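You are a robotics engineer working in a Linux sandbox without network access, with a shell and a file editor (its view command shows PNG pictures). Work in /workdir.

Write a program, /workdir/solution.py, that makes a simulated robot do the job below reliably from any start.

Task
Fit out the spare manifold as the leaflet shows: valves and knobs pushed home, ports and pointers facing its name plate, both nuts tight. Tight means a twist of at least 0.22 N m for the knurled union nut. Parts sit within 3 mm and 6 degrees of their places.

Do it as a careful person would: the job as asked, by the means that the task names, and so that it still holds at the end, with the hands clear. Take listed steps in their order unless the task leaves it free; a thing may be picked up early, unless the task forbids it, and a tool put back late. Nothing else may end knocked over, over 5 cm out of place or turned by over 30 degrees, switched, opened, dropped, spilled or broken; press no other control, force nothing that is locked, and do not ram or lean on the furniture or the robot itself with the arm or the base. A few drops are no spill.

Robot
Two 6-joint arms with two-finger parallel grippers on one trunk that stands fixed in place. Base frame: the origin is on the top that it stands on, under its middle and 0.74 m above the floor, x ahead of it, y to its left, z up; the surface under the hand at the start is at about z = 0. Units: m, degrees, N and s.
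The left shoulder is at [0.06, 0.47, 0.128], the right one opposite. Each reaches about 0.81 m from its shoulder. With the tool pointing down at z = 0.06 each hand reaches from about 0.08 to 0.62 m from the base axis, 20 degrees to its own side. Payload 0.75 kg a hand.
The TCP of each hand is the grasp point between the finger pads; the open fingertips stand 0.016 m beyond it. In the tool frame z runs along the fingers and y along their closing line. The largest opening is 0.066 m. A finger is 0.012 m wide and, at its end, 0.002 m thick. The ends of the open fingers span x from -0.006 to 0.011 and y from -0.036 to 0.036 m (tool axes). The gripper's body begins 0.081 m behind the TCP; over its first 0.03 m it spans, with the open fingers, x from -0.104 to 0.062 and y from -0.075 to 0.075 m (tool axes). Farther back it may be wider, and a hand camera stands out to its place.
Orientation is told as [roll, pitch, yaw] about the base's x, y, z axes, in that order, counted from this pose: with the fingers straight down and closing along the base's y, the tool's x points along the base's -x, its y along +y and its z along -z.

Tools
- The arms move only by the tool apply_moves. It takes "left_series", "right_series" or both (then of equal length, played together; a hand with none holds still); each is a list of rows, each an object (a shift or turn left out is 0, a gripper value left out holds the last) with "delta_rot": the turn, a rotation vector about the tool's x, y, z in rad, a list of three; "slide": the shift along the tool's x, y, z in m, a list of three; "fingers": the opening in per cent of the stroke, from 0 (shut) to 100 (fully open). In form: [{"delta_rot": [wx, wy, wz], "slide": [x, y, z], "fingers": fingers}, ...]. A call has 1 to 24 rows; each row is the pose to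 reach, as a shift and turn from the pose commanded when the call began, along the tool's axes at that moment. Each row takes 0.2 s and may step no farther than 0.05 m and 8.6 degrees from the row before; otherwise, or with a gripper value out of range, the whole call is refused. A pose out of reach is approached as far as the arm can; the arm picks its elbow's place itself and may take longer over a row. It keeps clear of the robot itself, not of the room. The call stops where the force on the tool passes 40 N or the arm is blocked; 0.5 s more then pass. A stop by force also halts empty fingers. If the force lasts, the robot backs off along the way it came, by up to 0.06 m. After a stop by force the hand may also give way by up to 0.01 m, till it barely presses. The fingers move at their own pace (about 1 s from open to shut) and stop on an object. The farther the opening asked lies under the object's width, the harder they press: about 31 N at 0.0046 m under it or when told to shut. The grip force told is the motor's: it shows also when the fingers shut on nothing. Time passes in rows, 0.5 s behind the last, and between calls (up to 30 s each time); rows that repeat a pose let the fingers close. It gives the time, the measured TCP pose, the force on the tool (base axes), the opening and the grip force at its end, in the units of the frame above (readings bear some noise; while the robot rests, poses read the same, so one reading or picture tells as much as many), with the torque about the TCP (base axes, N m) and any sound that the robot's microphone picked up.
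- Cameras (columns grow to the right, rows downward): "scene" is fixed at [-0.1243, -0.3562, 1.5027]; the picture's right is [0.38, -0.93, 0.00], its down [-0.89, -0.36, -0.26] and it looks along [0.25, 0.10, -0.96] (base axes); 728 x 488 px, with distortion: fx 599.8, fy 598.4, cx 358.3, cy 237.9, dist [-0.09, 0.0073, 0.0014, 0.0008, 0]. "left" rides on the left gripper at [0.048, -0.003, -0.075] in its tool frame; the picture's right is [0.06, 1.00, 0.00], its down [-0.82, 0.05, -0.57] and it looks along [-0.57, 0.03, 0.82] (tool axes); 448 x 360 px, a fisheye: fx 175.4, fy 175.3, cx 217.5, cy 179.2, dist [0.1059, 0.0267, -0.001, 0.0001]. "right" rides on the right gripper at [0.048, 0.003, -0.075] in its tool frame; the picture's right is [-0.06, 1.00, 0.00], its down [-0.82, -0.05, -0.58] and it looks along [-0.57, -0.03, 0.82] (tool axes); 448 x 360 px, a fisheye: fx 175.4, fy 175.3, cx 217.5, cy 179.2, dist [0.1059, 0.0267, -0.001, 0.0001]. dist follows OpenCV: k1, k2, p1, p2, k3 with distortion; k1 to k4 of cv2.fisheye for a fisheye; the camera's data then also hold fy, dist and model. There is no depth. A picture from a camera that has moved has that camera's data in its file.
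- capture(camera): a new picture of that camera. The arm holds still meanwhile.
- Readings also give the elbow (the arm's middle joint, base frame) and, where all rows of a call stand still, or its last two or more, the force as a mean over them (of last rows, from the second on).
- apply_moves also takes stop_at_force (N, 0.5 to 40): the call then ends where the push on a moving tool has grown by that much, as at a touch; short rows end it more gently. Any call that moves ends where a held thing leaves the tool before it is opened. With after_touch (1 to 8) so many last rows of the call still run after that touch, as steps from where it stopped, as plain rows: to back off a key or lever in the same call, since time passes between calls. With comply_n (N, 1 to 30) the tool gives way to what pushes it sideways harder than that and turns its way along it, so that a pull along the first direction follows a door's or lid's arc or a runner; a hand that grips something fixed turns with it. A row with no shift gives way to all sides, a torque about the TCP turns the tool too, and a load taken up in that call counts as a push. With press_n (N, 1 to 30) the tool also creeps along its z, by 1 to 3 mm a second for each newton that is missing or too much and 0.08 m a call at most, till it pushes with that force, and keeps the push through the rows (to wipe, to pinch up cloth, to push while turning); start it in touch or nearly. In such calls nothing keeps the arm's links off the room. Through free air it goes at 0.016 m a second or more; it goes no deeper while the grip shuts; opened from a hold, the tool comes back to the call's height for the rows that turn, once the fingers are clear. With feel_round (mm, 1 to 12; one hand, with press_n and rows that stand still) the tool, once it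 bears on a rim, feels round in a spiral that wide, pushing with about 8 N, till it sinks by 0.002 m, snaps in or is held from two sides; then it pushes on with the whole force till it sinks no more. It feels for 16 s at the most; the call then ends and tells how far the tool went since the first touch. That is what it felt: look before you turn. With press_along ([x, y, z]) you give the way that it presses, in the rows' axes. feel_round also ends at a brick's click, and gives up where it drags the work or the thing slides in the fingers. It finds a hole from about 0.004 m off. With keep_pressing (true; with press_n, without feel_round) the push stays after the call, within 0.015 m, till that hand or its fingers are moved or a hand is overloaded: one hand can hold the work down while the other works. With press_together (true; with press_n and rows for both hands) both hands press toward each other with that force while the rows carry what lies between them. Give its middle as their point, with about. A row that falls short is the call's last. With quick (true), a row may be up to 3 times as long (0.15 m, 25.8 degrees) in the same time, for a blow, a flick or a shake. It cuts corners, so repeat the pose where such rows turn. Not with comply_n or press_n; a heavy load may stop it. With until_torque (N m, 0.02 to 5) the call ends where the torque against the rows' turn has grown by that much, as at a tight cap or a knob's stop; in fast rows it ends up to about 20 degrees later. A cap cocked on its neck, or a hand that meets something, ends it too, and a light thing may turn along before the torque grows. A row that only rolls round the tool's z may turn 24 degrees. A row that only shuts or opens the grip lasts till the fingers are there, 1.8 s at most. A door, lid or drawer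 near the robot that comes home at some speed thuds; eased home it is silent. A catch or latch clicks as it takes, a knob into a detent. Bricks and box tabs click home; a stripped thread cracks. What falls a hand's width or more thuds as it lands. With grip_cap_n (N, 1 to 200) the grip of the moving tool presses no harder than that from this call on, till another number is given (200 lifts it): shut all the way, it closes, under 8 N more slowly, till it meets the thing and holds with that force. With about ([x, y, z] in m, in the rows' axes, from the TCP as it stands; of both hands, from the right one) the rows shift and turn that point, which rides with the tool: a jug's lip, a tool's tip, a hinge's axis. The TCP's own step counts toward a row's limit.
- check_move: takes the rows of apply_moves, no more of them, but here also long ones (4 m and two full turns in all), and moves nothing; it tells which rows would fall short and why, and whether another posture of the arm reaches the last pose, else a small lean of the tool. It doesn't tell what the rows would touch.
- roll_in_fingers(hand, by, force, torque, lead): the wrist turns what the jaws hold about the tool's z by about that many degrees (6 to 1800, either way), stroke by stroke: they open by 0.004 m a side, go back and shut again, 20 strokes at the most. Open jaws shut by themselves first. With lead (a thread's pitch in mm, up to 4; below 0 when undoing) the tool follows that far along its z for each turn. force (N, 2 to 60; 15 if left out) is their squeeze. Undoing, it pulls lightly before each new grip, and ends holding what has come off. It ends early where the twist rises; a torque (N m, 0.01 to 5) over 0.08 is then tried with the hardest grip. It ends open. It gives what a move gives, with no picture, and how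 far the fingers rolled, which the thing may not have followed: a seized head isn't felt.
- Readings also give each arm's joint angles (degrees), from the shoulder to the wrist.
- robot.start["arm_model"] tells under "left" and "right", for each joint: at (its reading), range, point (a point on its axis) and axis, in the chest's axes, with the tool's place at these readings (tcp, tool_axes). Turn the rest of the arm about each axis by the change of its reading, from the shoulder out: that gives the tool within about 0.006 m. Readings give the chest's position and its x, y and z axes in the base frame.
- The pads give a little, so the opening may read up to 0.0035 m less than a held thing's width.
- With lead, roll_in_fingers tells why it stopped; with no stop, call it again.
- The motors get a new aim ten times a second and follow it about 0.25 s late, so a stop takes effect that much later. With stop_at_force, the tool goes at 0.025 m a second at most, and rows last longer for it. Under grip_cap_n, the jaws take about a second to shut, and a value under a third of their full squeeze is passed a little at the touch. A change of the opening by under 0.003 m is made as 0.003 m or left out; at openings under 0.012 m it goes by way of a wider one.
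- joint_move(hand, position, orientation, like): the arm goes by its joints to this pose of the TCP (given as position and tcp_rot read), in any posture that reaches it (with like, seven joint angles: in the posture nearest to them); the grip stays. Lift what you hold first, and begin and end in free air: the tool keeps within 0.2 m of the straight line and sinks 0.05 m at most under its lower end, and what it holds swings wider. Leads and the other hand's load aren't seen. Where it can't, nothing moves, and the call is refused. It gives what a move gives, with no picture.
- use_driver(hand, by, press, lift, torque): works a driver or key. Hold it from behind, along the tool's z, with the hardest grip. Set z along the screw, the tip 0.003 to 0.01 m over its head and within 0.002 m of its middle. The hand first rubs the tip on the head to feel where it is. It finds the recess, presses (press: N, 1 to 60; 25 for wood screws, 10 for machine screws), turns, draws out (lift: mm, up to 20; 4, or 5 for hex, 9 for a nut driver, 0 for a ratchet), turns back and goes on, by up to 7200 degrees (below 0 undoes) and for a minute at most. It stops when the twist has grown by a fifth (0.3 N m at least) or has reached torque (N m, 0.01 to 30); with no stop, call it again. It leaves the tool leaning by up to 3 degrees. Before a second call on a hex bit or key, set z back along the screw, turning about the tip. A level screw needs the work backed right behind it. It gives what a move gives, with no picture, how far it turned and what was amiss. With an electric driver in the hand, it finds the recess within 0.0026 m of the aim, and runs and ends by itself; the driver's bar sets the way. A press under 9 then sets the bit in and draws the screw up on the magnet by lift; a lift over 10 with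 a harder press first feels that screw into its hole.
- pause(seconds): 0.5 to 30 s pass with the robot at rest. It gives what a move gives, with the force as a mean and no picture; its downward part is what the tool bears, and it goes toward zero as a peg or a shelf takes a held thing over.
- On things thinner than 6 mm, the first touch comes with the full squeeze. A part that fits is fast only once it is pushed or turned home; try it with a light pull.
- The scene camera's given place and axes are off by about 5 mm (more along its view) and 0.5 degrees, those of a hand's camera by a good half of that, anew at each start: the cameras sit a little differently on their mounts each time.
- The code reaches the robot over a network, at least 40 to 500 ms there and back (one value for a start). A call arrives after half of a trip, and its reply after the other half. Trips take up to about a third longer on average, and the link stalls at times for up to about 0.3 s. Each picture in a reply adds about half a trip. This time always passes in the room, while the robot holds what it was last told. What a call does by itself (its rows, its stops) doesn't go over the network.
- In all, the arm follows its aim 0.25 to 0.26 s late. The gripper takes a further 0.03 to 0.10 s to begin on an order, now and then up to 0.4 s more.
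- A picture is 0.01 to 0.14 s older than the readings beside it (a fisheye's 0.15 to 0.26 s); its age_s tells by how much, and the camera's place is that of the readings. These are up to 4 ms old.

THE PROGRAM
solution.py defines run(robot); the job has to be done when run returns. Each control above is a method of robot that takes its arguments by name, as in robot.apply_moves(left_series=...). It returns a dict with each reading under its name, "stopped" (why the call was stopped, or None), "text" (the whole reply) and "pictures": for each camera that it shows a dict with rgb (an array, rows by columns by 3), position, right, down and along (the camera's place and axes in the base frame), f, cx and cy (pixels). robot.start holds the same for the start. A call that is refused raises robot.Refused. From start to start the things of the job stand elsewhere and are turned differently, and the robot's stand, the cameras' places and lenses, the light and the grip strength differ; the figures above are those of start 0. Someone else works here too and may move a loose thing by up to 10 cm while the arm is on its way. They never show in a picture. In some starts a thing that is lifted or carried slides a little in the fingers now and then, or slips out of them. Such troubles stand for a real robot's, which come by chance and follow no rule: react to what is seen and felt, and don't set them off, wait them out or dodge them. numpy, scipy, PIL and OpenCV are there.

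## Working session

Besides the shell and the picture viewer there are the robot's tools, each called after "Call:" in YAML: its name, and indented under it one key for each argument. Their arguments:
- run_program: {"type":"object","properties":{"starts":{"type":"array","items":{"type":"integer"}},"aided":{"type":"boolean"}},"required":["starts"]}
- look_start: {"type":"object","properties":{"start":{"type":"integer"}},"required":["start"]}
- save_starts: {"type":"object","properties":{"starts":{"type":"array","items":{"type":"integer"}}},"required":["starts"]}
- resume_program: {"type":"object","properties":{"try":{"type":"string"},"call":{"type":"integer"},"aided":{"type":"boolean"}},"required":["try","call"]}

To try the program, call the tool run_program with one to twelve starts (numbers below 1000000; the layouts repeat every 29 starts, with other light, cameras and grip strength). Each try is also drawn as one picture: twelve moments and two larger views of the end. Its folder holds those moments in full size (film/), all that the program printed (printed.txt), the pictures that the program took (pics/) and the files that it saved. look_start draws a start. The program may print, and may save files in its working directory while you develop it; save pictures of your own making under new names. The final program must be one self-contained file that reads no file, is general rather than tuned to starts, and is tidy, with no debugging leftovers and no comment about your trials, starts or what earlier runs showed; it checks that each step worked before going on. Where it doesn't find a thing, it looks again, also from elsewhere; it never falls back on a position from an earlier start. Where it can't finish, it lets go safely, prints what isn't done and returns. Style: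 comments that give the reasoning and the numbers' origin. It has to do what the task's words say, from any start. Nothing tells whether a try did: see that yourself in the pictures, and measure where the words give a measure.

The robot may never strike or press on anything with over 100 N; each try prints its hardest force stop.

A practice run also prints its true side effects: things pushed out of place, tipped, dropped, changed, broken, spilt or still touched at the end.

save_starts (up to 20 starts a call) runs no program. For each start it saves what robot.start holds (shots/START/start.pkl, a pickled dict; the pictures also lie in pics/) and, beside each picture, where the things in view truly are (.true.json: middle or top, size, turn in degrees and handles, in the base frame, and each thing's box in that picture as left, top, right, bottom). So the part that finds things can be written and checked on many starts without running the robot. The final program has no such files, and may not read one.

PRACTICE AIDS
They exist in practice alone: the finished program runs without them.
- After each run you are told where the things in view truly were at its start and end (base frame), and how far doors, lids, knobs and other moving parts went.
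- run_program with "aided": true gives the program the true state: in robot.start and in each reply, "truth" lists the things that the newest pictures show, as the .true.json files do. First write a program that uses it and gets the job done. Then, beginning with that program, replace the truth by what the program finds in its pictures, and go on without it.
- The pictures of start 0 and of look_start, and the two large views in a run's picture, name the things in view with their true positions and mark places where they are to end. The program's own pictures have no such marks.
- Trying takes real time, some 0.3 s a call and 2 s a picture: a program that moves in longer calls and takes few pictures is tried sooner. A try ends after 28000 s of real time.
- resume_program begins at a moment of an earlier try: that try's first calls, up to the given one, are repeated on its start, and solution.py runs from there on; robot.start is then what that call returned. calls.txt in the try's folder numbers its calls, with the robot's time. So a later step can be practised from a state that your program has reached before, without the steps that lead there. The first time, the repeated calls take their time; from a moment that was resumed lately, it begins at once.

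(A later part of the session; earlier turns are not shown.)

```bash
cd /workdir; cat src/e_arm.py
```

```text
# ---------------------------------------------------------------------------------------------
# The arms: kinematics, calibration on the manifold, and moves that allow for the joints' friction.
# ---------------------------------------------------------------------------------------------

UPPER_ARM, FOREARM, HAND = np.array([0.05955, 0, 0.3]), 0.3, 0.1997        # from robot.start['arm_model']
# The joints' ranges, narrowed by the 5 degrees that a reading may be off and away from the
# stretched elbow and the straight wrist, where small moves of the tool need large ones of the joints.
LOWEST, HIGHEST = np.array([-165, -95, 16, -150, 14, -168]) * DEG, np.array([165, 64, 168, 150, 120, 168]) * DEG
FULL_OPENING = 0.0659
PARKED = shift(0.24, 0, 0.17) @ pitch(np.pi)     # the tool at rest: straight ahead of the shoulder, well above the bench
CAMERA_MOUNTS = {'left': pose(rot(np.array([-28.14, -26.45, 83.64]) * DEG), (0.04774, -0.0029, -0.075)),
                 'right': pose(rot(np.array([-26.88, -28.6, 90.19]) * DEG), (0.04774, 0.003, -0.075))}
# A finger's corners in tool axes (mm, y from its pad): the two of its tip, and up its two sharp edges.
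FINGER_CORNERS = np.array([(9.06, 0.03, 16.3), (-1.1, -0.1, 16.1), (19.75, 24.26, -38), (-27.42, 7.33, -55)])
FINGER_OUTLINE = np.array([(9.3, -0.3, 16.6), (-1.3, -0.4, 16.4), (-27.4, 7, -55), (-25, 6, -80), (-20, 35, -80),
                           (20, 35, -80), (21, 27, -62), (26, 26, -58), (27, 24, -46), (19.8, 24.5, -38)])
PAD_X, TIP_Z = 4.0, 16.4                     # mm; the middle of a fingertip's edge, in tool axes
# The gripper's body, its cameras and the wrist, as spheres in tool axes, with 5 mm to spare.
BODY = np.array([(x, y, -96, 20) for x in (-15, 15) for y in range(-60, 61, 20)]
                + [(x, y, -96, 20) for x in (-89, -65, -40) for y in (-15, 15)]
                + [(48, 0, -88, 24), (-70, 0, -125, 37), (0, 0, -130, 50), (0, 0, -170, 47), (0, 0, -200, 47)]) * MM


def make_keep_out():
    """Round its mast and its arms' feet the robot lets no hand in; these sizes are fitted to what check_move tells."""
    shape = Shape(40).lathe([(65, 0), (65, 45), (45, 120), (45, 900)])
    for side in (1, -1):
        shape.lathe([(134, 0), (134, 28), (78, 146), (78, 175)], (60, 470 * side, 0))
    return Thing('robot', shape, np.eye(4))


KEEP_OUT = make_keep_out()


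def links(q):
    """For arrays of joint angles: the elbow, the wrist and the tool's pose, counted from the shoulder."""
    q = np.moveaxis(q, -1, 0)
    R = about(2, q[0]) @ about(1, q[1])
    elbow = R @ UPPER_ARM
    R = R @ about(1, q[2] - np.pi / 2)
    wrist = elbow + FOREARM * R[..., 0]
    R = R @ about(0, q[3]) @ about(1, q[4]) @ about(0, q[5]) @ about(1, np.pi / 2)
    return elbow, wrist, pose(R, wrist + HAND * R[..., 2])


def forward(q):
    return links(q)[2]


def inverse(T):
    """The joint angles, elbow up, for arrays of tool poses; out of reach the arm is stretched."""
    x, y, z = np.moveaxis(T[..., :3, 3] - HAND * T[..., :3, 2], -1, 0)
    out, upper = np.hypot(x, y), norm(UPPER_ARM)
    span = np.hypot(out, z)
    rise = np.arctan2(z, out) + np.arccos(np.clip((upper ** 2 + span ** 2 - FOREARM ** 2) / (2 * upper * span), -1, 1))
    waist, shoulder = np.arctan2(y, x), np.arctan2(UPPER_ARM[2], UPPER_ARM[0]) - rise
    dip = np.arctan2(upper * np.sin(rise) - z, out - upper * np.cos(rise))
    M = about(1, -dip) @ about(2, -waist) @ T[..., :3, :3] @ about(1, -np.pi / 2)
    return np.stack([waist, shoulder, dip - shoulder + np.pi / 2, np.arctan2(M[..., 1, 0], -M[..., 2, 0]),
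                     np.arccos(np.clip(M[..., 0, 0], -1, 1)), np.arctan2(M[..., 0, 1], M[..., 0, 2])], -1)


def joint_margin(q):
    return np.minimum(q - LOWEST, HIGHEST - q).min(-1)


def strain(q):
    """What a posture costs: little in the middle of the ranges, inf outside them. A nearly
    stretched arm is the least exact, and its friction reads as up to 27 N."""
    margin = joint_margin(q)
    cost = ramp(margin, 14 * DEG, 0) + 2 * ramp(q[..., 2], 42 * DEG, 16 * DEG) + 0.2 * abs(q[..., 3])
    return np.where(margin < 0, np.inf, cost)


def friction(q):
    """How far each joint sags under its command, and by how much more that has to lead it before it moves.
    Both are fitted to commands and readings, and grow with the levers at which the links' weights hang."""
    elbow, wrist, T = links(q)
    upper, fore, hand = np.array([elbow, wrist - elbow, T[:3, 2]]) @ (np.cos(q[0]), np.sin(q[0]), 0)
    load = 3.3 * upper + 1.84 * fore + 0.14 * hand
    return (np.array([0, 0.21 + load, 2.37 * fore - 0.31, 0, 0.25 * hand, 0]) * DEG,
            np.array([0.14, 0.52 + 0.53 * abs(load), 0.47, 0.19, 0.2, 0.22]) * DEG)


def finger_edges(width):
    s = Shape(1.0)
    for side in (1, -1):
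        a, b, c, d = (FINGER_CORNERS + [0, width / MM / 2, 0]) * [1, side, 1]
        for start, end, first, last in ((a, b, 0.12, 0.88), (b, d, 0.03, 0.95), (a, c, 0.03, 0.9)):
            s.line(start + first * (end - start), start + last * (end - start), EX - EZ, EX - EZ)
    return s


# Points on one finger in tool axes (mm, y from its pad); it widens and thickens from the tip on.
FINGER = np.array([(x, y, TIP_Z - back, 0) for back in (0, 4, 8, 13, 19, 26, 34, 43, 54, 66, 80)
                   for x in np.linspace(-1.3 - 0.366 * back, 9.3 + 0.2 * back, 3 if back < 30 else 4)
                   for y in (0.1 * back, 2 + 0.42 * min(back, 60))])


def fingers_at(width):
    """Both fingers as spheres without radius, for an opening or an array of them."""
    one = FINGER * MM + np.multiply.outer(width, [0, 0.5, 0, 0])[..., None, :]
    return np.concatenate([one, one * [1, -1, 1, 1]], -2)


ROUGH_HAND = np.vstack([fingers_at(0.046)[::7], BODY])


def placed(T, spheres):
    """Points or spheres given in the axes of each of the poses T, in the outer axes."""
    centres, radii = spheres[..., :3] @ np.swapaxes(T[..., :3, :3], -1, -2) + T[..., None, :3, 3], spheres[..., 3:]
    return np.concatenate([centres, np.broadcast_to(radii, centres.shape[:-1] + radii.shape[-1:])], -1)


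class Link:
    """The line to the robot; it keeps the newest readings."""

    def __init__(self, robot):
        self.robot, self.readings = robot, robot.start

    def call(self, name, **arguments):
        self.readings = getattr(self.robot, name)(**arguments)
        return self.readings

    def picture(self, camera):
        return self.robot.capture(camera=camera)['pictures'][camera]


class Arm:
    """One arm. Its poses and joint angles are the true ones, in the bench frame, unless named as read."""

    def __init__(self, link, name):
        self.link, self.name, self.side = link, name, 1 if name == 'left' else -1
        self.shoulder_read = np.array([0.06, 0.47 * self.side, 0.1281])
        self.base = np.eye(4)                    # the robot's base in the bench frame
        self.errors = np.zeros(15)               # of the joints (6), the shoulder's place (3), the camera (6)
        self.sightings = []
        self.local = np.eye(4)                   # what the newest picture adds to them, for this posture
        self.aim = np.eye(4)                     # the commanded pose, which the robot doesn't tell
        self.adrift = True                       # whether a stop or a push has changed that by an unknown amount
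        self.load, self.grasp = None, None       # the part in the fingers, at its pose in tool axes, and how it was taken
        # The fingers show in every picture, and so tell how the camera really sits on the hand.
        view = View(link.robot.start['pictures'][name])
        view.pose = CAMERA_MOUNTS[name]
        fingers = Thing('fingers', finger_edges(self.width), np.eye(4))
        self.mount = inv(fit([view], fingers, known_to(2.5, 0.2), (16, 10, 6, 4, 2, 2)).pose) @ CAMERA_MOUNTS[name]

    def reading(self, what):
        return np.array(self.link.readings[f'{self.name}_{what}'], float)

    @property
    def width(self):
        return float(self.reading('width'))

    @property
    def read(self):
        """The joint angles as read; the tool's pose gives them finer than their own readings do."""
        a, b, c = self.reading('tcp_rot') * DEG
        return inverse(pose(about(2, c) @ about(1, b) @ about(0, a) @ about(1, np.pi), self.reading('position') - self.shoulder_read))

    @property
    def q(self):
        return self.read + self.errors[:6]

    @property
    def shoulder(self):
        return self.local @ self.base @ shift(*self.shoulder_read + self.errors[6:9])

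    @property
    def tool(self):
        return self.shoulder @ forward(self.q)

    def solve(self, T):
        return inverse(inv(self.shoulder) @ T)

    # ----- the room that it takes up

    def foot(self):
        shape = Shape(40).lathe([(111, 0), (111, 22), (72, 22), (72, 175)])
        return Thing('arm', shape, self.base @ shift(*self.shoulder_read[:2]))

    def body(self, with_hand):
        """The links as they stand now, generously."""
        elbow, wrist, T = links(self.q)
        shape = Shape(40).rod(-0.15 * elbow / MM, 1.15 * elbow / MM, 68).rod(elbow / MM, wrist / MM, 52)
        if with_hand:
            shape.lathe([(50, -240), (112, -150), (112, -78), (70, -60), (42, 18)], T[:3, 3] / MM, T[:3, :3])
        return Thing('arm', shape, self.shoulder)

    def leeway(self, q):
        """How far the hand keeps off the robot itself, which goes by the angles as read. The wrist
        also has to stay ahead of the waist's axis, or the waist would swing round."""
        elbow, wrist, T = links(q - self.errors[:6])
        hand = placed(T, ROUGH_HAND)
        along = np.clip(hand[..., :3] @ elbow[..., None] / (UPPER_ARM @ UPPER_ARM), 0, 1)
        upper_arm = norm(hand[..., :3] - along * elbow[..., None, :]) - hand[..., 3] - 0.07
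        ahead = wrist[..., 0] * np.cos(q[..., 0]) + wrist[..., 1] * np.sin(q[..., 0]) - 0.07
        return np.minimum(np.minimum(gaps(hand + np.r_[self.shoulder_read, 0], [KEEP_OUT], bench=False), upper_arm).min(-1), ahead)

    def room_at(self, q, width, things, load=None):
        """How far the arm at these joint angles, with this load (spheres in tool axes), keeps off the things and itself."""
        elbow, wrist, T = links(q)
        forearm = wrist[..., None, :] + np.array([0.2, 0.45, 0.7])[:, None] * (elbow - wrist)[..., None, :]
        spheres = np.concatenate([placed(T, fingers_at(width)), placed(T, BODY if load is None else np.vstack([BODY, load])),
                                  np.concatenate([forearm, np.full(forearm.shape[:-1] + (1,), 0.05)], -1)], -2)
        return np.minimum(gaps(placed(self.shoulder, spheres), things).min(-1), self.leeway(q))

    # ----- seeing

    def cameras(self, read, errors):
        """The camera's poses for arrays of readings (second index) and of errors (first index)."""
        tools = shift(*(self.shoulder_read + errors[:, None, 6:9]).transpose(2, 0, 1)) @ forward(read + errors[:, None, :6])
        return self.base @ tools @ np.array([nudged(self.mount, e[9:]) for e in errors])[:, None]

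    def place_camera(self, view):
        view.pose = self.cameras(view.read[None], self.errors[None])[0, 0]

    def look(self):
        """A picture from this hand, with the fingers masked; the arm must have come to rest."""
        view = View(self.link.picture(self.name))
        view.arm, view.read, view.arms = self, self.read, [self.body(with_hand=False)]
        self.local = np.eye(4)
        self.place_camera(view)
        view.clear[338:] = 0                     # the palm
        for side in (1, -1):
            corners = (FINGER_OUTLINE * MM + EY * self.width / 2) * [1, side, 1]
            outline = np.linspace(corners, np.roll(corners, -1, 0), 8, axis=1).reshape(-1, 3)
            uv = np.round(view.pixels(apply(inv(nudged(self.mount, self.errors[9:])), outline))).astype(np.int32)
            cv2.fillPoly(view.clear, [uv], 0)
            cv2.polylines(view.clear, [uv], True, 0, 6)
        return view

    def calibrate(self, view, seen):
        """Take in how this view showed the manifold, and solve for the arm's errors anew."""
        camera = inv(seen.pose) @ view.pose
        covariance = np.linalg.inv(carry(camera).T @ seen.information @ carry(camera) + known_to(50, 20))
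        # The model of constant joint errors holds to about 0.5 mm and 0.15 degrees.
        covariance += np.diag(spread_of(0.5, 0.15) ** 2)
        self.sightings.append((view.read, camera, np.linalg.cholesky(np.linalg.inv(covariance)).T))
        del self.sightings[10:-24]               # the survey's, which lie wide apart, and the newest stay
        read, cameras, weights = (np.array(column) for column in zip(*self.sightings))
        expected = np.r_[np.full(6, 2.5 * DEG), np.full(3, 10 * MM), spread_of(0.4, 0.15)]
        for _ in range(4):                       # Gauss-Newton, in units of the expected errors, soft on outliers
            D = inv(cameras) @ self.cameras(read, self.errors + np.vstack([np.zeros(15), np.diag(expected) / 100]))
            misfits = (weights @ np.concatenate([D[..., :3, 3], sine_vector(D[..., :3, :3])], -1)[..., None]).reshape(16, -1)
            J = (misfits[1:] - misfits[0]) * 100
            trust = J / np.hypot(1, misfits[0] / 2)
            self.errors = self.errors - expected * np.linalg.solve(trust @ J.T + np.eye(15), trust @ misfits[0] + self.errors / expected)
        self.place_camera(view)

    # ----- moving

    def send(self, aims, width=None, **options):
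        """Command these poses, one a row; gives why the robot stopped, or None."""
        for first in range(0, len(aims), 21):    # so that a call turns the tool by less than half a turn
            steps = [step_between(self.aim, aim) for aim in aims[first:first + 21]]
            rows = [{'slide': step[:3].tolist(), 'delta_rot': step[3:].tolist()} for step in steps]
            if width is not None:
                rows[0]['fingers'] = float(np.clip(100 * width / FULL_OPENING, 0, 100))
            stopped = self.link.call('apply_moves', **{f'{self.name}_series': rows}, **options)['stopped']
            self.aim = nudged(self.aim, steps[-1])
            self.adrift |= bool(stopped) or 'press_n' in options
            if stopped:
                return stopped
        return None

    def follow(self, joints, width=None, rest=0, **options):
        """Go through these joint angles, each command leading its joint by just its slack; rest adds rows that stand still."""
        if self.adrift:
            self.jump_to(forward(self.read - friction(self.q)[0]), like=self.reading('joint angles').tolist())
        lead, commands = np.zeros(6), [inverse(self.aim)]
        goals = np.array(joints) - self.errors[:6]
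        for goal, step in zip(goals, np.diff([self.read, *goals], axis=0)):
            lead = np.clip(lead + step / (0.1 * DEG), -1, 1)
            sag, slack = friction(goal + self.errors[:6])
            command = goal - sag + lead * slack
            jump = step_between(forward(commands[-1]), forward(command))
            rows = max(norm(jump[:3]) / 0.045, norm(jump[3:]) / (8 * DEG))
            commands.extend(np.linspace(commands[-1], command, int(rows) + 2)[1:])
        return self.send(forward(np.array(commands[1:] + commands[-1:] * rest)), width, **options)

    def line(self, goal, pace=0.02, turn=6 * DEG, **options):
        """Take the tool straight to the goal, by at most that shift and turn a row."""
        start = self.tool
        step = step_between(start, goal)
        rows = int(max(norm(step[:3]) / pace, norm(step[3:]) / turn)) + 1
        poses = np.array([nudged(start, step * (i + 1) / rows) for i in range(rows)])
        return self.follow(self.solve(poses), **options)

    def miss(self, goal):
        return norm(self.tool[:3, 3] - goal[:3, 3])

    def settle(self, goal, within, tries, **options):
        """Go to the goal, and again till the tool is that near. Each call ends some 0.9 mm off
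        along each axis by chance, so only a small share of a miss is taken for a lasting error."""
        aim = goal
        for _ in range(tries):
            if self.line(aim, **options) or self.miss(goal) < within:
                break
            aim = shift(*0.3 * np.clip((goal - self.tool)[:3, 3], -3 * MM, 3 * MM)) @ aim

    def swing_to(self, q, **options):
        """Turn all joints evenly to the angles q, at 0.2 m/s at most."""
        return self.follow(between(self.q, q, 0.04, 7.5 * DEG)[1:], **options)

    def grip(self, width, **options):
        return self.send([self.aim], width, **options)

    def jump_to(self, T, **options):
        """Command this pose outright, counted from the shoulder as read; unlike rows, that leaves the command known."""
        R = T[:3, :3] @ about(1, np.pi)
        angles = np.arctan2([R[2, 1], -R[2, 0], R[1, 0]], [R[2, 2], norm(R[:2, 0]), R[0, 0]])
        self.link.call('joint_move', hand=self.name, position=(T[:3, 3] + self.shoulder_read).tolist(),
                       orientation=(angles / DEG).tolist(), **options)
        self.aim, self.adrift = T, False


def between(a, b, pace, angle):
    """Joint angles from a to b, so close that the tool shifts and turns by no more than that between them."""
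    poses = forward(np.linspace(a, b, 9))
    steps = inv(poses[:-1]) @ poses[1:]
    turned = np.arccos(np.clip((np.trace(steps[:, :3, :3], axis1=1, axis2=2) - 1) / 2, -1, 1))
    return np.linspace(a, b, int(8 * max(norm(steps[:, :3, 3]).max() / pace, turned.max() / angle)) + 2)
```

```bash
cd /workdir; cat src/f_room.py src/g_find.py
```

```text
# ---------------------------------------------------------------------------------------------
# The room: what stands where, ways through it, and places to look from.
# ---------------------------------------------------------------------------------------------

class Trouble(Exception):
    """A step did not work out; the job goes on from what can then be seen."""


def raised(q, up, inward):
    """The joint angles with the hand so much higher and nearer to the shoulder, as far as their ranges allow."""
    return np.clip(inverse(shift(-inward * np.cos(q[0]), -inward * np.sin(q[0]), up) @ forward(q)), LOWEST, HIGHEST)


def as_load(part):
    return None if part is None else np.c_[part.skin, np.full(len(part.skin), MM)]


# Directions for the tool to look in: every 45 degrees about its z, at slants up to 54 degrees.
OUTLOOKS = np.array([yaw(towards) @ pitch(np.pi - slant * DEG) @ yaw(spin)
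                     for slant in (0, 18, 36, 54) for towards in np.arange(12 if slant else 1) * 30 * DEG
                     for spin in np.arange(8) * 45 * DEG])
SIGHT = unit(np.array([-0.2, 0, 1]))           # in tool axes, a line from the camera that passes clear of the fingertips


class Room:
    """Both arms and all that stands on the bench. One arm works at a time, while the other is parked."""

    def __init__(self, robot):
        self.link = Link(robot)
        self.arms = [Arm(self.link, name) for name in ('left', 'right')]
        self.fixed, self.parts = [], []          # the manifold, the scenery and the robot's stand; the job's parts
        self.working = None
        self.random = np.random.default_rng(0)

    def things(self, *without):
        return [thing for thing in self.fixed + self.parts if thing not in without]

    def other(self, arm):
        return self.arms[arm is self.arms[0]]

    def park(self, arm):
        self.travel(arm, inverse(PARKED))
        self.working = None

    def route(self, arm, goal, width):
        """Joint angles to go through to the goal: straight there, or with either end raised first."""
        things = self.things() + [self.other(arm).body(with_hand=True)]
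        load = as_load(arm.load)
        ends = np.array([arm.q, goal])
        places, room = forward(ends)[:, :3, 3], arm.room_at(ends, width, things, load)

        @functools.cache
        def spare(a, b):
            """The least that a leg leaves beyond the 12 mm wanted; near its ends less will do."""
            q = between(np.array(a), np.array(b), 0.012, 4 * DEG)
            away = norm(forward(q)[:, None, :3, 3] - places)
            wanted = np.minimum((room - 0.3 * abs(room) - MM + 0.15 * away).min(1), 0.012)
            return (arm.room_at(q, width, things, load) - wanted).min()

        lifts = [(0, 0), (0.04, 0), (0.08, 0.01), (0.13, 0.03), (0.18, 0.07), (0.22, 0.13), (0.15, -0.08)]
        starts, goals = ([tuple(raised(q, *lift) if any(lift) else q) for lift in lifts] for q in ends)
        ways = [(starts[0], a, b, goals[0]) for a in starts for b in goals]
        ways.sort(key=lambda way: (abs(np.diff(way, axis=0)) @ [0.3, 1, 1, 0.1, 0.1, 0.05]).sum())
        for least in (0, -0.006):
            for way in ways:
                if all(spare(way[i], way[i + 1]) >= least for i in (0, 2, 1)):
                    return [np.array(q) for before, q in zip(way, way[1:]) if q != before]
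        raise Trouble(f'the {arm.name} arm finds no way')

    def travel(self, arm, goal, width=None, rest=0):
        """Take the arm to these joint angles; each leg is a call of its own, so that no corner is cut."""
        if self.working not in (None, arm):
            self.park(self.working)
        self.working = arm
        width = None if arm.load else width
        legs = self.route(arm, goal, max(arm.width, width or 0))
        for q in legs:
            if arm.swing_to(q, width=width, rest=rest if q is legs[-1] else 0):
                raise Trouble(f'the {arm.name} arm was stopped on its way')

    def viewpoint(self, arm, point, distance, unlike=(), slant=0.0):
        """Joint angles for a free sight of the point, near that slant and from another side than the views in unlike."""
        sights = OUTLOOKS[:, :3, :3] @ SIGHT
        eyes = point - distance * sights
        tools = pose(p=eyes) @ OUTLOOKS @ shift(*-arm.mount[:3, 3])
        q = arm.solve(tools)
        cost = strain(q) + 2 * abs(angle_between(sights, -EZ) - slant) + 0.25 * abs(q - arm.q).max(1)
        cost[tools[:, 2, 3] < 0.07] = np.inf     # stay above all that may lie there unseen
        for view in unlike:
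            cost += 3 * ramp(angle_between(sights, point - view.eye), 40 * DEG, 10 * DEG)
        things = self.things() + [self.other(arm).body(with_hand=True)] * (self.working in (None, arm))
        # What lies at the point itself doesn't count as hiding it.
        screens = [thing for thing in self.things() if thing.kind != 'unexplored' and norm(thing.middle - point) > 0.02]
        order = np.argsort(cost)[:min(np.isfinite(cost).sum(), 96)]
        for some in np.array_split(order, len(order) // 12 + 1):
            for i in some[arm.room_at(q[some], FULL_OPENING, things, as_load(arm.load)) > 0.012]:
                if not hidden(screens, eyes[i], point[None] - 0.02 * sights[i], 4 * MM)[0]:
                    return q[i], cost[i]
        return None, np.inf

    def look(self, arm):
        """A picture from the hand; where the manifold shows in it, that corrects the arm's calibration."""
        view = arm.look()
        view.arms.append(self.other(arm).body(with_hand=True))
        others = self.parts + ([arm.load.at(arm.tool @ arm.load.pose)] if arm.load else [])
        if len(Edges(view, MANIFOLD, others, gap=7.0).points) < 30:
            return view
        # Till it is calibrated, the camera may be off by 6 degrees, or 20 px.
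        tries = sweep([view], MANIFOLD, view.pose, spread_of(8, 3.5))[:3] if len(arm.sightings) < 4 else [MANIFOLD]
        seen = best_of(fit([view], guess, known_to(20, 6), (6, 3, 2), others) for guess in tries)
        if seen.share > 0.45:
            arm.calibrate(view, seen)
            arm.local = inv(fit([view], MANIFOLD, known_to(0.8, 0.25, inv(view.pose)), (3, 2), others).pose)
            view.pose = arm.local @ view.pose
        return view

    def look_at(self, point, distance, arms=None, unlike=(), slant=0.0):
        """A picture of the point from whichever of the arms has the best sight of it; None if none has any."""
        options = [(arm, *self.viewpoint(arm, point, distance, unlike, slant)) for arm in arms or self.arms]
        arm, q, _ = min(options, key=lambda option: option[2] + 0.7 * (option[0] is not self.working))
        if q is None:
            return None
        self.travel(arm, q, FULL_OPENING, rest=1)
        return self.look(arm)
# ---------------------------------------------------------------------------------------------
# Finding loose parts: guesses from a map of the bench, then a fit of each guess to the pictures.
# ---------------------------------------------------------------------------------------------

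COUNTS = {'valve': 4, 'nut': 2, 'knob': 4, 'plug': 1, 'ring': 2, 'nipple': 1}
SURE = {'valve': 0.5, 'nut': 0.42, 'knob': 0.33, 'plug': 0.48, 'ring': 0.42, 'nipple': 0.46}
CELL = 2 * MM                                  # of the map
LEVELS = (12 * MM, 40 * MM)                    # the middles of lying parts, and of standing or raised ones


def grounded(part):
    """The part's pose with its middle over the origin and its lowest point on the bench."""
    return shift(*-part.middle[:2], -apply(part.pose, part.shape.marks[:, :3])[:, 2].min()) @ part.pose


def resting(kind, tilt, roll):
    """An upright knob rests on its head, with its stem in a hole."""
    T = grounded(Thing(kind, SHAPES[kind], pitch(tilt * DEG) @ yaw(roll * DEG)))
    return shift(z=-STEM_LENGTH * MM * (kind == 'knob' and not tilt)) @ T


# The ways in which each part can rest: its axis' tilt and its roll about that axis, in degrees,
# and what it costs to put it down so, since it might roll or topple.
RESTS = {kind: [(resting(kind, tilt, roll), cost) for tilt, roll, cost in ways] for kind, ways in {
    'ring': [(0, 0, 0)], 'plug': [(0, 0, 0), (101, 0, 1.5)], 'nipple': [(0, 0, 0), (101, 0, 1.5)],
    'nut': [(0, 0, 0), (90, 0, 3), (180, 0, np.inf)],
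    'valve': [(90, 90, 0), (90, -90, 0), (0, 0, np.inf), (180, 0, np.inf)],
    'knob': [(90, 62, 0), (90, -62, 0), (90, 180, np.inf), (180, 0, np.inf), (0, 0, np.inf)]}.items()}


def is_round(kind):
    return kind not in ('valve', 'knob')


@functools.cache
def templates(kind):
    """For each rest and every 15 degrees: the pose, and for each paint a kernel that matches it on the map."""
    shape = SHAPES[kind]
    half = int(norm(shape.bounds[1]) / CELL) + 4
    cells = np.dstack([*np.mgrid[-half:half + 1, -half:half + 1] * CELL, np.zeros((2 * half + 1,) * 2)])
    made = []
    for rest, _ in RESTS[kind]:
        eye = apply(inv(rest), EZ)
        seen = shape.paints_seen(eye, unit(apply(inv(rest), cells.reshape(-1, 3)) - eye)).reshape(cells.shape[:2])
        kernels = {}
        for paint in set(seen[seen > STEEL]) or {STEEL}:
            inside = (seen == paint).astype(np.float32)
            around = cv2.dilate(inside, cv2.getStructuringElement(cv2.MORPH_ELLIPSE, (9, 9)))
            around -= cv2.dilate(inside, np.ones((3, 3)))
            # The knob's small pointer shows less surely than its body.
            weight = 1 if kind != 'knob' else 0.35 if paint == RED else 0.65
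            kernels[paint] = weight * (inside / inside.sum() - around / around.sum())
        for degrees in range(0, 1 if is_round(kind) and abs(rest[2, 2]) > 0.99 else 360, 15):
            M = cv2.getRotationMatrix2D((half, half), degrees, 1)
            made.append((yaw(degrees * DEG) @ rest, {paint: cv2.warpAffine(k, M, k.shape) for paint, k in kernels.items()}))
    return made


def open_to_level(view, level, things):
    """1 for the pixels whose rays come down to that level unhindered."""
    rows, columns = view.clear.shape
    uv = np.dstack(np.meshgrid(np.arange(1.5, columns, 4), np.arange(1.5, rows, 4)))
    rays = view.rays(uv.reshape(-1, 2))
    depths = first_hits([*things, *view.arms], view.eye, rays, 2 * MM)
    free = view.eye[2] + np.minimum(depths, 9) * rays[:, 2] < level
    return view.clear * cv2.resize(free.reshape(uv.shape[:2]).astype(np.uint8), (columns, rows), interpolation=cv2.INTER_NEAREST)


def widened(mask, cells):
    return cv2.dilate(mask.astype(np.uint8), cv2.getStructuringElement(cv2.MORPH_ELLIPSE, (2 * cells + 1,) * 2)) > 0


class BenchMap:
    """The paints of several views, laid onto one level; the layer for steel holds fine contrast."""

    def __init__(self, views, low, high, level, things):
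        x, y = np.meshgrid(*(np.arange(a, b, CELL) for a, b in zip(low, high)), indexing='ij')
        self.points = np.dstack([x, y, np.full(x.shape, level)]).astype(np.float32)
        self.paints, self.seen = np.zeros((5, *x.shape), np.float32), np.zeros(x.shape, np.float32)
        for view in views:
            sight = self.points - view.eye.astype(np.float32)
            squares = np.einsum('ijk,ijk->ij', sight, sight)
            steep = np.nonzero((sight[..., 2] ** 2 > 0.3 * squares) & (sight @ view.pose[:3, 2] > 0))
            uv = view.project(self.points[steep])
            # Near and steep views count most; the latter show a tall thing where it stands.
            weight = sample(open_to_level(view, level, things), uv, cv2.INTER_NEAREST) * (sight[steep][:, 2] ** 2 / squares[steep]) ** 3
            weight *= (view.focal[0] / 500) ** 2 / squares[steep]
            gx, gy, gain = view.slopes()
            contrast = np.sqrt((gx * gx + gy * gy) @ np.full(3, 1 / 3, np.float32)) * gain
            steel = ramp(contrast, 3, 10) * cv2.erode(view.paints[STEEL], np.ones((5, 5)))
            for layer, image in zip(self.paints, (steel, *view.paints[1:])):
                layer[steep] += weight * sample(image, uv) / 255
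            self.seen[steep] += weight
        self.paints /= self.seen + 0.01
        # The outlines of the known things have contrast too; the manifold's plate has lettering, and is dark itself.
        outlines = self.cells(np.vstack([apply(thing.pose, thing.shape.marks[:, :3]) for thing in things if thing.kind == 'board']
                                        + [np.zeros((0, 3))]))
        plate = (abs(x) < 0.047) & (abs(y) < 0.198)
        self.paints[STEEL, widened(outlines, 3) | widened(self.seen < 0.01, 5) | widened(plate, 2)] = 0
        self.paints[DARK, plate] *= level > LEVELS[0]
        self.taken = np.zeros(x.shape, bool)
        for thing in things:
            if thing.kind in SHAPES:
                self.erase(thing)

    def cells(self, points):
        """A mask of the cells under these points."""
        edges = (np.arange(n + 1) * CELL + low - CELL / 2 for n, low in zip(self.seen.shape, self.points[0, 0]))
        return np.histogram2d(points[:, 0], points[:, 1], list(edges))[0] > 0

    def erase(self, part):
        covered = widened(self.cells(part.skin), 3)
        self.taken |= covered
        self.paints[STEEL, widened(covered, 3)] = 0
        for paint in set(part.shape.skin[:, 3].astype(int)):
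            self.paints[paint, covered] = 0

    def guesses(self, kinds):
        """The places that look most like one of those parts, one by one; for each, a few unlike poses."""
        made = [(kind, *template) for kind in kinds for template in templates(kind)]
        scores = [sum(cv2.filter2D(self.paints[paint], -1, kernel) for paint, kernel in kernels.items()).astype(np.float16)
                  for _, _, kernels in made]
        best = np.zeros(self.seen.shape, np.float32)
        for score in scores:
            np.maximum(best, score, out=best)
        while (best := best * ~self.taken).max() > 0.1:          # parts score from 0.15 on
            i, j = np.unravel_index(best.argmax(), best.shape)
            near = np.s_[max(i - 4, 0):i + 5, max(j - 4, 0):j + 5]
            found = []
            for k in np.argsort([-score[near].max() for score in scores]):
                kind, T = made[k][0], shift(*self.points[near].reshape(-1, 3)[scores[k][near].argmax(), :2]) @ made[k][1]
                axes, like = [2] if is_round(kind) else [0, 2], [guess.pose for guess in found if guess.kind == kind]
                # A standing part is always worth a try: seen from the side, it is smeared on the map.
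                if (len(like) < 4 or abs(T[2, 2]) > 0.99 and is_round(kind)) and all(
                        angle_between(T[:3, axes].T, other[:3, axes].T).max() > 35 * DEG for other in like):
                    found.append(Thing(kind, SHAPES[kind], T))
            yield found
            cv2.circle(best, (int(j), int(i)), 14 if 'valve' in kinds else 10, 0, -1)


def visible(view, part, others):
    """The share of the part that nothing hides from the view."""
    points = part.skin[::5]
    shown = view.shows(view.project(points)) & ((points - view.eye) @ view.pose[:3, 2] > 0)
    return np.mean(shown & ~hidden([*others, *view.arms], view.eye, points)) if shown.any() else 0.0


def sharpest(views, part, others, count=3):
    """The views that show the part largest and most of it."""
    sizes = [view.focal[0] / norm(part.middle - view.eye) for view in views]
    rated = [(size * visible(view, part, others) ** 2, view) for size, view in zip(sizes, views) if size > 350]
    rated.sort(key=lambda pair: -pair[0])
    return [view for rating, view in rated[:count] if rating > max(150, 0.4 * rated[0][0])]


def colour_match(view, part, others):
    """How well the paints in and round the part's outline agree with the picture (0 to 1)."""
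    corners = view.project(part.skin)
    low, high = corners.min(0) - 5, corners.max(0) + 5
    step = max(1.0, (high - low).max() / 40)
    uv = np.dstack(np.meshgrid(*(np.arange(a, b, step) for a, b in zip(low, high))))
    rays = view.rays(uv.reshape(-1, 2))
    seen = part.shape.paints_seen(apply(inv(part.pose), view.eye), rays @ part.pose[:3, :3]).reshape(uv.shape[:2])
    depths = first_hits([*others, *view.arms], view.eye, rays, MM).reshape(seen.shape)
    usable = view.shows(uv) & (depths > norm(part.middle - view.eye))
    # Beside the part, a paint may as well belong to a neighbour.
    beside = cv2.dilate((seen >= 0).astype(np.uint8), np.ones((7, 7))) > 0
    beside &= (seen >= 0) | (view.eye[2] + np.minimum(depths, 9) * rays[:, 2].reshape(seen.shape) < 0)
    agree, total = 0.0, 1e-6
    for paint in set(seen[seen > STEEL]) or {STEEL}:
        shown, meant = view.paint_at(paint, uv), seen == paint
        area = usable & (meant if paint == STEEL else beside)
        # A ring's steel middle is all that tells it from a plug's flange.
        bare = 1 - ramp(shown[area & (seen == STEEL) & ~meant].sum() / ((area & (seen == STEEL)).sum() + 1), 0.4, 0.9)
        agree, total = agree + bare * shown[area & meant].sum(), total + np.maximum(shown, meant)[area].sum()
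    return agree / total


def rated(views, part, others):
    """The fitted part with its quality: how well both its edges and its paints match the views."""
    part.quality = part.share * np.mean([colour_match(view, part, others) for view in views] or [0])
    return part


def refit(views, part, others, mm, degrees, reaches=(6, 3, 2)):
    """The part fitted to the views, from a pose that is known so well."""
    rolled = np.diag(spread_of(0, (0, 0, 15 * (part.kind == 'knob'))) ** 2)
    stiffness = np.linalg.inv(np.linalg.inv(loosely(part, mm, degrees)) + rolled)
    part = rated(views, fit(views, part, stiffness, reaches, others), others)
    if part.kind == 'ring' and part.pose[2, 2] < 0:            # both its sides are alike
        part.pose = part.pose @ pitch(np.pi)
    return part


def at_rest(part, things):
    """The part in the nearest of its rests, on the bench or on the board or block that lies under most of it."""
    up = part.pose[2, :3]
    rests = np.array([rest for rest, _ in RESTS[part.kind]])
    # A knob lies at any roll at which its pointer keeps off the bench.
    if is_round(part.kind) or part.kind == 'knob' and up[0] > -0.45:
        rests = rests @ yaw(heading(rests[:, 2]) - heading(up))
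    rest = rests[np.argmax(rests[:, 2, :3] @ up)]
    rested = part.at(pose(part.pose[:3, :3] @ swing(rest[2, :3], up), rest[2, 3] * EZ))
    rested.pose[:2, 3] = (part.middle - rested.middle)[:2]
    heights = np.arange(0, 0.032, 0.5 * MM)
    solid = gaps(rested.skin[::4, None] * (1, 1, 0) + heights[:, None] * EZ, [t for t in things if t.kind not in SHAPES]) < 0
    rested.pose[2, 3] += np.median(np.where(solid[:, -1], 0, (solid * heights).max(1)))
    return rested


def sureness(part):
    """1 for a fit that is just good enough to be trusted."""
    return part.quality / SURE[part.kind]


def shaken(views, guess, others):
    """Fits that begin well away from the guess."""
    tries = sweep(views, guess, shift(*guess.middle), spread_of((7, 7, 3), 16), others, 2000) if views else []
    return [refit(views, part, others, 4, 10, (4, 3, 2)) for part in tries[:3]]


def recognise(views, guesses, others, earlier=None):
    """The best fit of the guesses, which all lie at one place, and of an earlier fit."""
    guesses = [at_rest(guess, others) for guess in guesses + [earlier] * bool(earlier)]
    views = sharpest(views, earlier or guesses[0], others)
    fitted = []

    def add_resting(part):
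        fitted.append(refit(views, at_rest(part, others), others, (5, 5, 1), (2, 2, 12)))

    def add_leaning(part):
        """Only a part that touches something, or was put so, can be out of its rests; such a fit has to be clearly the better one."""
        if part is earlier or gaps(part.skin, others, bench=False).min() < 4 * MM:
            fitted.append(refit(views, part, others, 4, 10))
            fitted[-1].quality *= 0.95

    def best():
        return max(fitted, key=lambda part: sureness(part) * possible(part, others))

    for guess in guesses:
        add_resting(guess)
    for part in [best()] + [earlier] * bool(earlier):
        add_leaning(part)
    for guess in [None, *guesses, None]:
        if 0.3 < sureness(best()) < 1.05:
            for part in shaken(views, guess or best(), others):
                add_resting(part)
                add_leaning(part)
    return best()


def possible(part, others):
    """Whether the part, as fitted, keeps out of the bench and the others; a knob's stem may stand in a hole."""
    solid = part.shape.skin[:, 2] >= 0 if part.kind == 'knob' else slice(None)
    depths = np.minimum(gaps(part.skin, others, bench=False), part.skin[:, 2] + 2 * MM)[solid]
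    return np.mean(depths < -2 * MM) < 0.12
```

```bash
cd /workdir; cat src/h_survey.py src/i_plan.py
```

```text
# ---------------------------------------------------------------------------------------------
# The survey: where the manifold stands, how far the arms' readings are off, and what lies around.
# ---------------------------------------------------------------------------------------------

def find_manifold(view):
    """The manifold in the scene camera's picture; it is searched across all that both hands can reach."""
    fitted = []
    for x, y in itertools.product((0.24, 0.32), np.arange(-0.3, 0.3, 0.06)):
        guess = MANIFOLD.at(shift(x, y))
        if view.shows(view.project(guess.middle)):
            guess = sweep([view], guess, guess.pose, spread_of((28, 24, 12), (0.3, 0.3, 4)), count=1000)[0]
            fitted.append(fit([view], guess, known_to((30, 30, 8), (0.4, 0.4, 5)), (4, 2, 2)))
    return best_of(fitted)


def find_bench(room):
    """Park the arms, find the manifold and set up the bench frame; gives the scene camera's view."""
    for arm in room.arms:
        arm.jump_to(PARKED)
    for _ in range(3):
        room.link.call('pause', seconds=0.5)
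        view = View(room.link.picture('scene'))
        view.arms = [arm.body(with_hand=True) for arm in room.arms]
        seen = find_manifold(view)
        if seen.share > 0.45:
            break
    else:
        raise Trouble('the manifold was not found')
    base = inv(shift(*seen.pose[:2, 3]) @ yaw(heading(seen.pose[:3, 0])))
    for arm in room.arms:
        arm.base = base
    view.pose = inv(seen.pose) @ view.pose
    view.arms = [arm.body(with_hand=True) for arm in room.arms]
    mast = Thing('mast', Shape(20).lathe([(50, 0), (50, 45), (36, 70), (36, 900)]), base)
    room.fixed = [MANIFOLD, mast] + [arm.foot() for arm in room.arms]
    return view


def calibration_views(room, arm):
    """Look at the manifold's nearer half from five sides."""
    views = []
    for y, slant in ((0.1, 0), (0.14, 30), (0.05, 30), (0.12, 40), (0.08, 20)):
        view = room.look_at(np.array([0, arm.side * y, 0.09]), 0.22, [arm], views, slant * DEG)
        views += [view] if view else []
    return views


def bench_views(room, arm, distance, xs, ys, slant=0.0):
    """Look down on this arm's side of the bench, patch by patch in a zigzag."""
    views = []
    for column, y in enumerate(np.array(ys) * arm.side):
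        for x in xs[::(-1) ** column]:
            point = np.array([x, y, 0])
            ways = [norm(point - a.shoulder[:3, 3]) for a in (arm, room.other(arm))]
            tall = [thing for thing in room.fixed if thing.kind in ('mast', 'arm', 'leaflet')]
            if (y or ways[0] <= ways[1]) and gaps(point + 0.015 * EZ, tall) > 0:
                views.append(room.look_at(point, distance, [arm], slant=slant))
    return [view for view in views if view]


def survey(room):
    views = [find_bench(room)]
    # Nothing on the bench reaches up to the hands if they keep out of this, even 30 mm off their readings.
    unexplored = Shape().bulk((-400, -900, 0), (600, 1200, 160)).bulk((280, -900, 0), (600, 1200, 300))
    room.fixed.append(Thing('unexplored', unexplored, np.eye(4)))
    for arm in room.arms:
        own = calibration_views(room, arm) + bench_views(room, arm, 0.3, (-0.19, 0, 0.17), (0, 0.22, 0.44))
        for view in own:
            arm.place_camera(view)
        views += own
    room.fixed.pop()
    return views


def find_scenery(room, views):
    """Boards, leaflets and the like, each fitted to the four views that show most of it; if need be, the search widens."""
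    for thing, (x, y, degrees) in make_scenery():
        shown = sorted(views, key=lambda view: -len(Edges(view, thing, room.fixed, gap=7.0).points))[:4]
        fitted = []
        for wider, count in ((1, 6000), (2.5, 30000)):
            spread = spread_of((x * wider, y * wider, 0.5), (0.1, 0.1, degrees * wider))
            fitted += [fit(shown, guess, loosely(guess, (8, 8, 1.5), (0.3, 0.3, 3)), (5, 3, 2), room.fixed)
                       for guess in sweep(shown, thing, shift(*thing.middle), spread, room.fixed, count)[:4]]
            if best_of(fitted).share > 0.5:
                break
        if best_of(fitted).share > 0.4:
            room.fixed.append(best_of(fitted))


def missing(room, kinds=COUNTS):
    """Those of the kinds of which not all parts are known."""
    known = [part.kind for part in room.parts + [arm.load for arm in room.arms if arm.load]]
    return [kind for kind in kinds if known.count(kind) < COUNTS[kind]]


def close_views(room, point, distance, count):
    views = []
    for slant in (10, 30, 30)[:count]:
        view = room.look_at(point, distance, unlike=views, slant=slant * DEG)
        views += [view] if view else []
    return views


def search(room, views, low=(-0.32, -0.6), high=(0.38, 0.62)):
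    """Find the missing parts in that area of these views; a doubtful place is looked at more closely."""
    maps = {}

    def accept(part, least):
        if sureness(part) > least and missing(room, [part.kind]) and possible(part, room.things()):
            room.parts.append(part)
            for bench in maps.values():
                bench.erase(part)
            return True
        return False

    for kinds in (['valve'], ['nut'], ['knob'], ['plug', 'ring'], ['nipple']):
        doubtful = []
        for n, level in enumerate(LEVELS):
            if not missing(room, kinds):
                break
            if level not in maps:
                maps[level] = BenchMap(views, low, high, level, room.things())
            for guesses in maps[level].guesses(missing(room, kinds)):
                part = recognise(views, guesses, room.things())
                if not accept(part, 1):
                    doubtful.append((part, guesses))
                if not missing(room, kinds) or len(doubtful) >= 5 * (n + 1):
                    break
        for part, guesses in sorted(doubtful, key=lambda pair: -sureness(pair[0]))[:4]:
            if missing(room, kinds) and sureness(part) > 0.4 and possible(part, room.things()):
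                close = close_views(room, part.middle, 0.19, 2)
                accept(recognise(close, guesses, room.things(), part), 0.85)


def search_near(room, point):
    """Look for missing parts round this place; one that someone has moved is within 0.1 m."""
    point = point * (1, 1, 0)
    search(room, close_views(room, point, 0.25, 3), point[:2] - 0.17, point[:2] + 0.17)


def search_again(room, attempt):
    """Go over the whole bench anew, each time from other places and at another slant."""
    dx, dy = ((0, 0.1), (0.06, 0), (-0.03, 0.05))[attempt % 3]
    xs, ys = np.array([-0.24, -0.09, 0.09, 0.24]) + dx, np.array([0, 0.18, 0.36]) + dy
    arms = sorted(room.arms, key=lambda arm: arm is not room.working)
    search(room, [view for arm in arms for view in bench_views(room, arm, 0.25, xs, ys, attempt % 3 * 12 * DEG)])
# ---------------------------------------------------------------------------------------------
# Planning: which hand takes a part, by which grasp, and where it sets it down.
# ---------------------------------------------------------------------------------------------

BACK, LIFT = 0.055, 0.05                       # the hand comes and goes along its z; a part is lifted straight up
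NARROW, WIDE = 8 * MM, 16 * MM                 # how much wider than the part the fingers open
# The round bands by which a part can be held, in mm: place along its axis (or another), width, how
# far the fingertips reach past that axis; and a cost for those that hold it less well.
BANDS = {'ring': [(0, 26, 3.5, 0), (0, 26, 2.5, 0.8)], 'nut': [(15, 40, 8, 0), (17, 40, 4, 1)],
         'plug': [(25, 13.9, 8, 0), (25, 13.9, 4.5, 0.6), (33, 13.9, 4.5, 1.2)],
         'nipple': [(25, 13.4, 8, 0), (25, 13.4, 4.5, 0.6), (32, 13, 4.5, 1.2)],
         'valve': [(14, 30, 8, 0), (7, 30, 7, 0.6), (14, 30, 3.5, 1), (70, 30, 7, 0.8), (44, 28, 7, 1.5, SIDE_PORT)],
         'knob': [(7, 28.8, 5.5, 0), (7, 28.8, 3.5, 1), (-12, 9.5, 4.5, 1.5)]}
GRASP = np.dtype([('pose', float, (4, 4)), ('band', float, (4, 4)), ('width', float), ('cost', float)])
TURNS = np.arange(-165, 181, 15) * DEG


def grasp_table(poses, width, band=np.eye(4), cost=0.0):
    """Grasps as records: the tool's and the band's poses in the part's axes, the band's width, and the cost."""
    table = np.zeros(len(poses), GRASP)
    table['pose'], table['band'], table['width'], table['cost'] = poses, band, width, cost
    return table


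@functools.cache
def grasps_of(kind):
    """The fingers close across a band, from any side and at any lean to its axis, wherever they clear the part itself."""
    side, lean = (a.ravel() for a in np.meshgrid(TURNS, TURNS))
    part, tables = [Thing(kind, SHAPES[kind], np.eye(4))], []
    for height, width, reach, cost, *axis in BANDS[kind]:
        band = (axis[0] if axis else np.eye(4)) @ shift(z=height * MM)
        poses = band @ yaw(side) @ pitch(np.pi + lean) @ shift(-PAD_X * MM, 0, (reach - TIP_Z) * MM)
        # A lean above 0 puts the camera on the side of the part's foot, where it sees less of the seat.
        table = grasp_table(poses, width * MM, band, cost + 0.3 * ramp(abs(lean), 0, np.pi / 2) * (1 + (lean > 0)))
        for wider, back, least in ((0, 0, -0.3), (NARROW, 0, 2), (NARROW, 12, 2), (NARROW, 24, 2)):
            hand = np.vstack([fingers_at(width * MM + wider), BODY])
            table = table[gaps(placed(table['pose'] @ shift(z=-back * MM), hand), part, bench=False).min(1) > least * MM]
        tables.append(table)
    return np.concatenate(tables)


def hold_costs(arm, poses, grasps, things, lift=LIFT):
    """What it costs to hold a part at each of the poses (rows) by each of the grasps (columns); inf where it can't be."""
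    tools = (poses[:, None] @ grasps['pose']).reshape(-1, 4, 4)
    widths = np.tile(grasps['width'], len(poses)) + NARROW
    cost = np.full(len(tools), np.inf)
    downward = np.flatnonzero(tools[:, 2, 2] < 0.05)
    for some in np.array_split(downward, len(downward) // 400 + 1):
        q = arm.solve(tools[some])
        some, q = some[joint_margin(q) > 0], q[joint_margin(q) > 0]
        some = some[arm.room_at(q, widths[some], things) > 0.3 * MM]
        # The way in along the tool's z, and the way up.
        way = np.concatenate([tools[some, None] @ shift(z=-BACK * np.array([0.07, 0.25, 0.6, 1])),
                              shift(z=lift * np.array([0.4, 1])) @ tools[some, None]], 1)
        q = arm.solve(way)
        spare = arm.room_at(q, widths[some, None], things).min(1)
        smooth = np.ptp(q, axis=1).max(1) < 40 * DEG
        total = strain(q).max(1) + 4 * ramp(spare, 9 * MM, 0) ** 2 + 0.6 * ramp(tools[some, 2, 2], -1, 0)
        cost[some] = np.where(smooth & (spare > 0.3 * MM), total, np.inf)
    return cost.reshape(len(poses), len(grasps))


def holds_of(room, part, things):
    """Each arm with the best grasps by which it can take the part, the taking added to their cost."""
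    holds = []
    for arm in room.arms:
        grasps = grasps_of(part.kind).copy()
        grasps['cost'] += hold_costs(arm, part.pose[None], grasps, things)[0]
        for R in part.failed:
            alike = np.trace(R.T @ part.pose[:3, :3] @ grasps['pose'][:, :3, :3], axis1=1, axis2=2)
            grasps['cost'] += 2 * ramp(alike, 2, 2.9)                # from 60 down to 18 degrees apart
        grasps = grasps[np.argsort(grasps['cost'])[:150]]
        holds.append((arm, grasps[np.isfinite(grasps['cost'])]))
    return holds


def taking_cost(holds):
    return min(grasps['cost'].min(initial=np.inf) for _, grasps in holds)


class Goals:
    """Poses at which a part is to be let go, each with a cost. On a seat, it first touches
    higher up by entry, and has gone in far enough when it is no higher than by play."""

    def __init__(self, poses, costs, entry=0.0, play=np.inf):
        self.poses, self.costs, self.entry, self.play = poses, costs, entry, play

    def rate(self, arm, grasps, things, higher=0.0):
        return hold_costs(arm, shift(z=higher) @ self.poses, grasps, things, self.entry + 0.018) + self.costs[:, None] + grasps['cost']


class Plan:
    def __init__(self, cost=np.inf, arm=None, grasp=None, goals=None):
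        self.cost, self.arm, self.grasp, self.goals = cost, arm, grasp, goals


def cheapest(plans):
    return min(plans, key=lambda plan: plan.cost, default=Plan())


def direct_plan(room, holds, goals, things):
    """The best way to one of the goals; holds lists the arms, each with the grasps that it could have."""
    plans = []
    for arm, grasps in holds:
        costs = goals.rate(arm, grasps, things).min(0, initial=np.inf)
        if len(costs):
            plans.append(Plan(costs.min() + 0.3 * (arm is not room.working), arm, grasps[costs.argmin()], goals))
    return cheapest(plans)


def free_places(room, kind, things, count=300):
    """Random places on the bare bench where such a part could be put down; half of them lie where both hands reach."""
    ways = [way for way in RESTS[kind] if np.isfinite(way[1])]
    # As a last resort, a part that has slid is lowered from straight above, as far as it or the fingers allow.
    ways += [(shift(z=gap) @ grounded(arm.load.at(pitch(np.pi) @ arm.load.pose)), 30 + 300 * gap)
             for arm in room.arms if arm.load for gap in (0, 6 * MM, 16 * MM)]
    poses, costs = (np.array(column) for column in zip(*(ways[i] for i in room.random.integers(len(ways), size=4 * count))))
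    # The bench ends 0.3 m in front of the manifold.
    x, y, turned = room.random.uniform((-0.2, -0.42, -np.pi), (0.2, 0.42, np.pi), (4 * count, 3)).T
    y[::2] = y[::2] / 3 + room.arms[0].base[1, 3]
    poses = shift(x, y) @ yaw(turned) @ poses
    outline = placed(poses, SHAPES[kind].skin[::3, :3]) * (1, 1, 0)
    spare = np.minimum(*(gaps(outline + z * EZ, things, bench=False).min(1) for z in (3 * MM, 30 * MM)))
    free = np.flatnonzero(spare > 10 * MM)[:count]
    return Goals(poses[free], costs[free] + ramp(spare[free], 20 * MM, 10 * MM))


def staging_plan(room, kind, holds, goals, things):
    """The best way to put a part down so that it can be taken on to the goals, by either hand and a new grasp."""
    places = free_places(room, kind, things)
    there = np.min([places.rate(arm, grasps, things).min(1, initial=np.inf) for arm, grasps in holds], 0)
    shoulder = min((arm.shoulder[:3, 3] for arm in room.arms), key=lambda at: norm(at - goals.poses[0, :3, 3]))
    too_far = 20 * np.maximum(norm(places.poses[:, :3, 3] - shoulder) - 0.52, 0)
    best = np.argsort(there + too_far)[:min(np.isfinite(there).sum(), 40)]
    onward = [15 + too_far[best]]                # where no grasp leads on, it has at least come nearer
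    for arm in room.arms:
        take = hold_costs(arm, places.poses[best], grasps_of(kind), things)
        used = np.flatnonzero(np.isfinite(take).any(0))
        onward.append((take[:, used] + goals.rate(arm, grasps_of(kind)[used], things).min(0)).min(1, initial=np.inf))
    # Each further grasp is one more chance of a slip.
    return direct_plan(room, holds, Goals(places.poses[best], places.costs[best] + np.min(onward, 0) + 2), things)


def plan_for(room, kind, holds, goals, things):
    plan = direct_plan(room, holds, goals, things)
    return plan if plan.cost < 6 else cheapest([plan, staging_plan(room, kind, holds, goals, things)])
```

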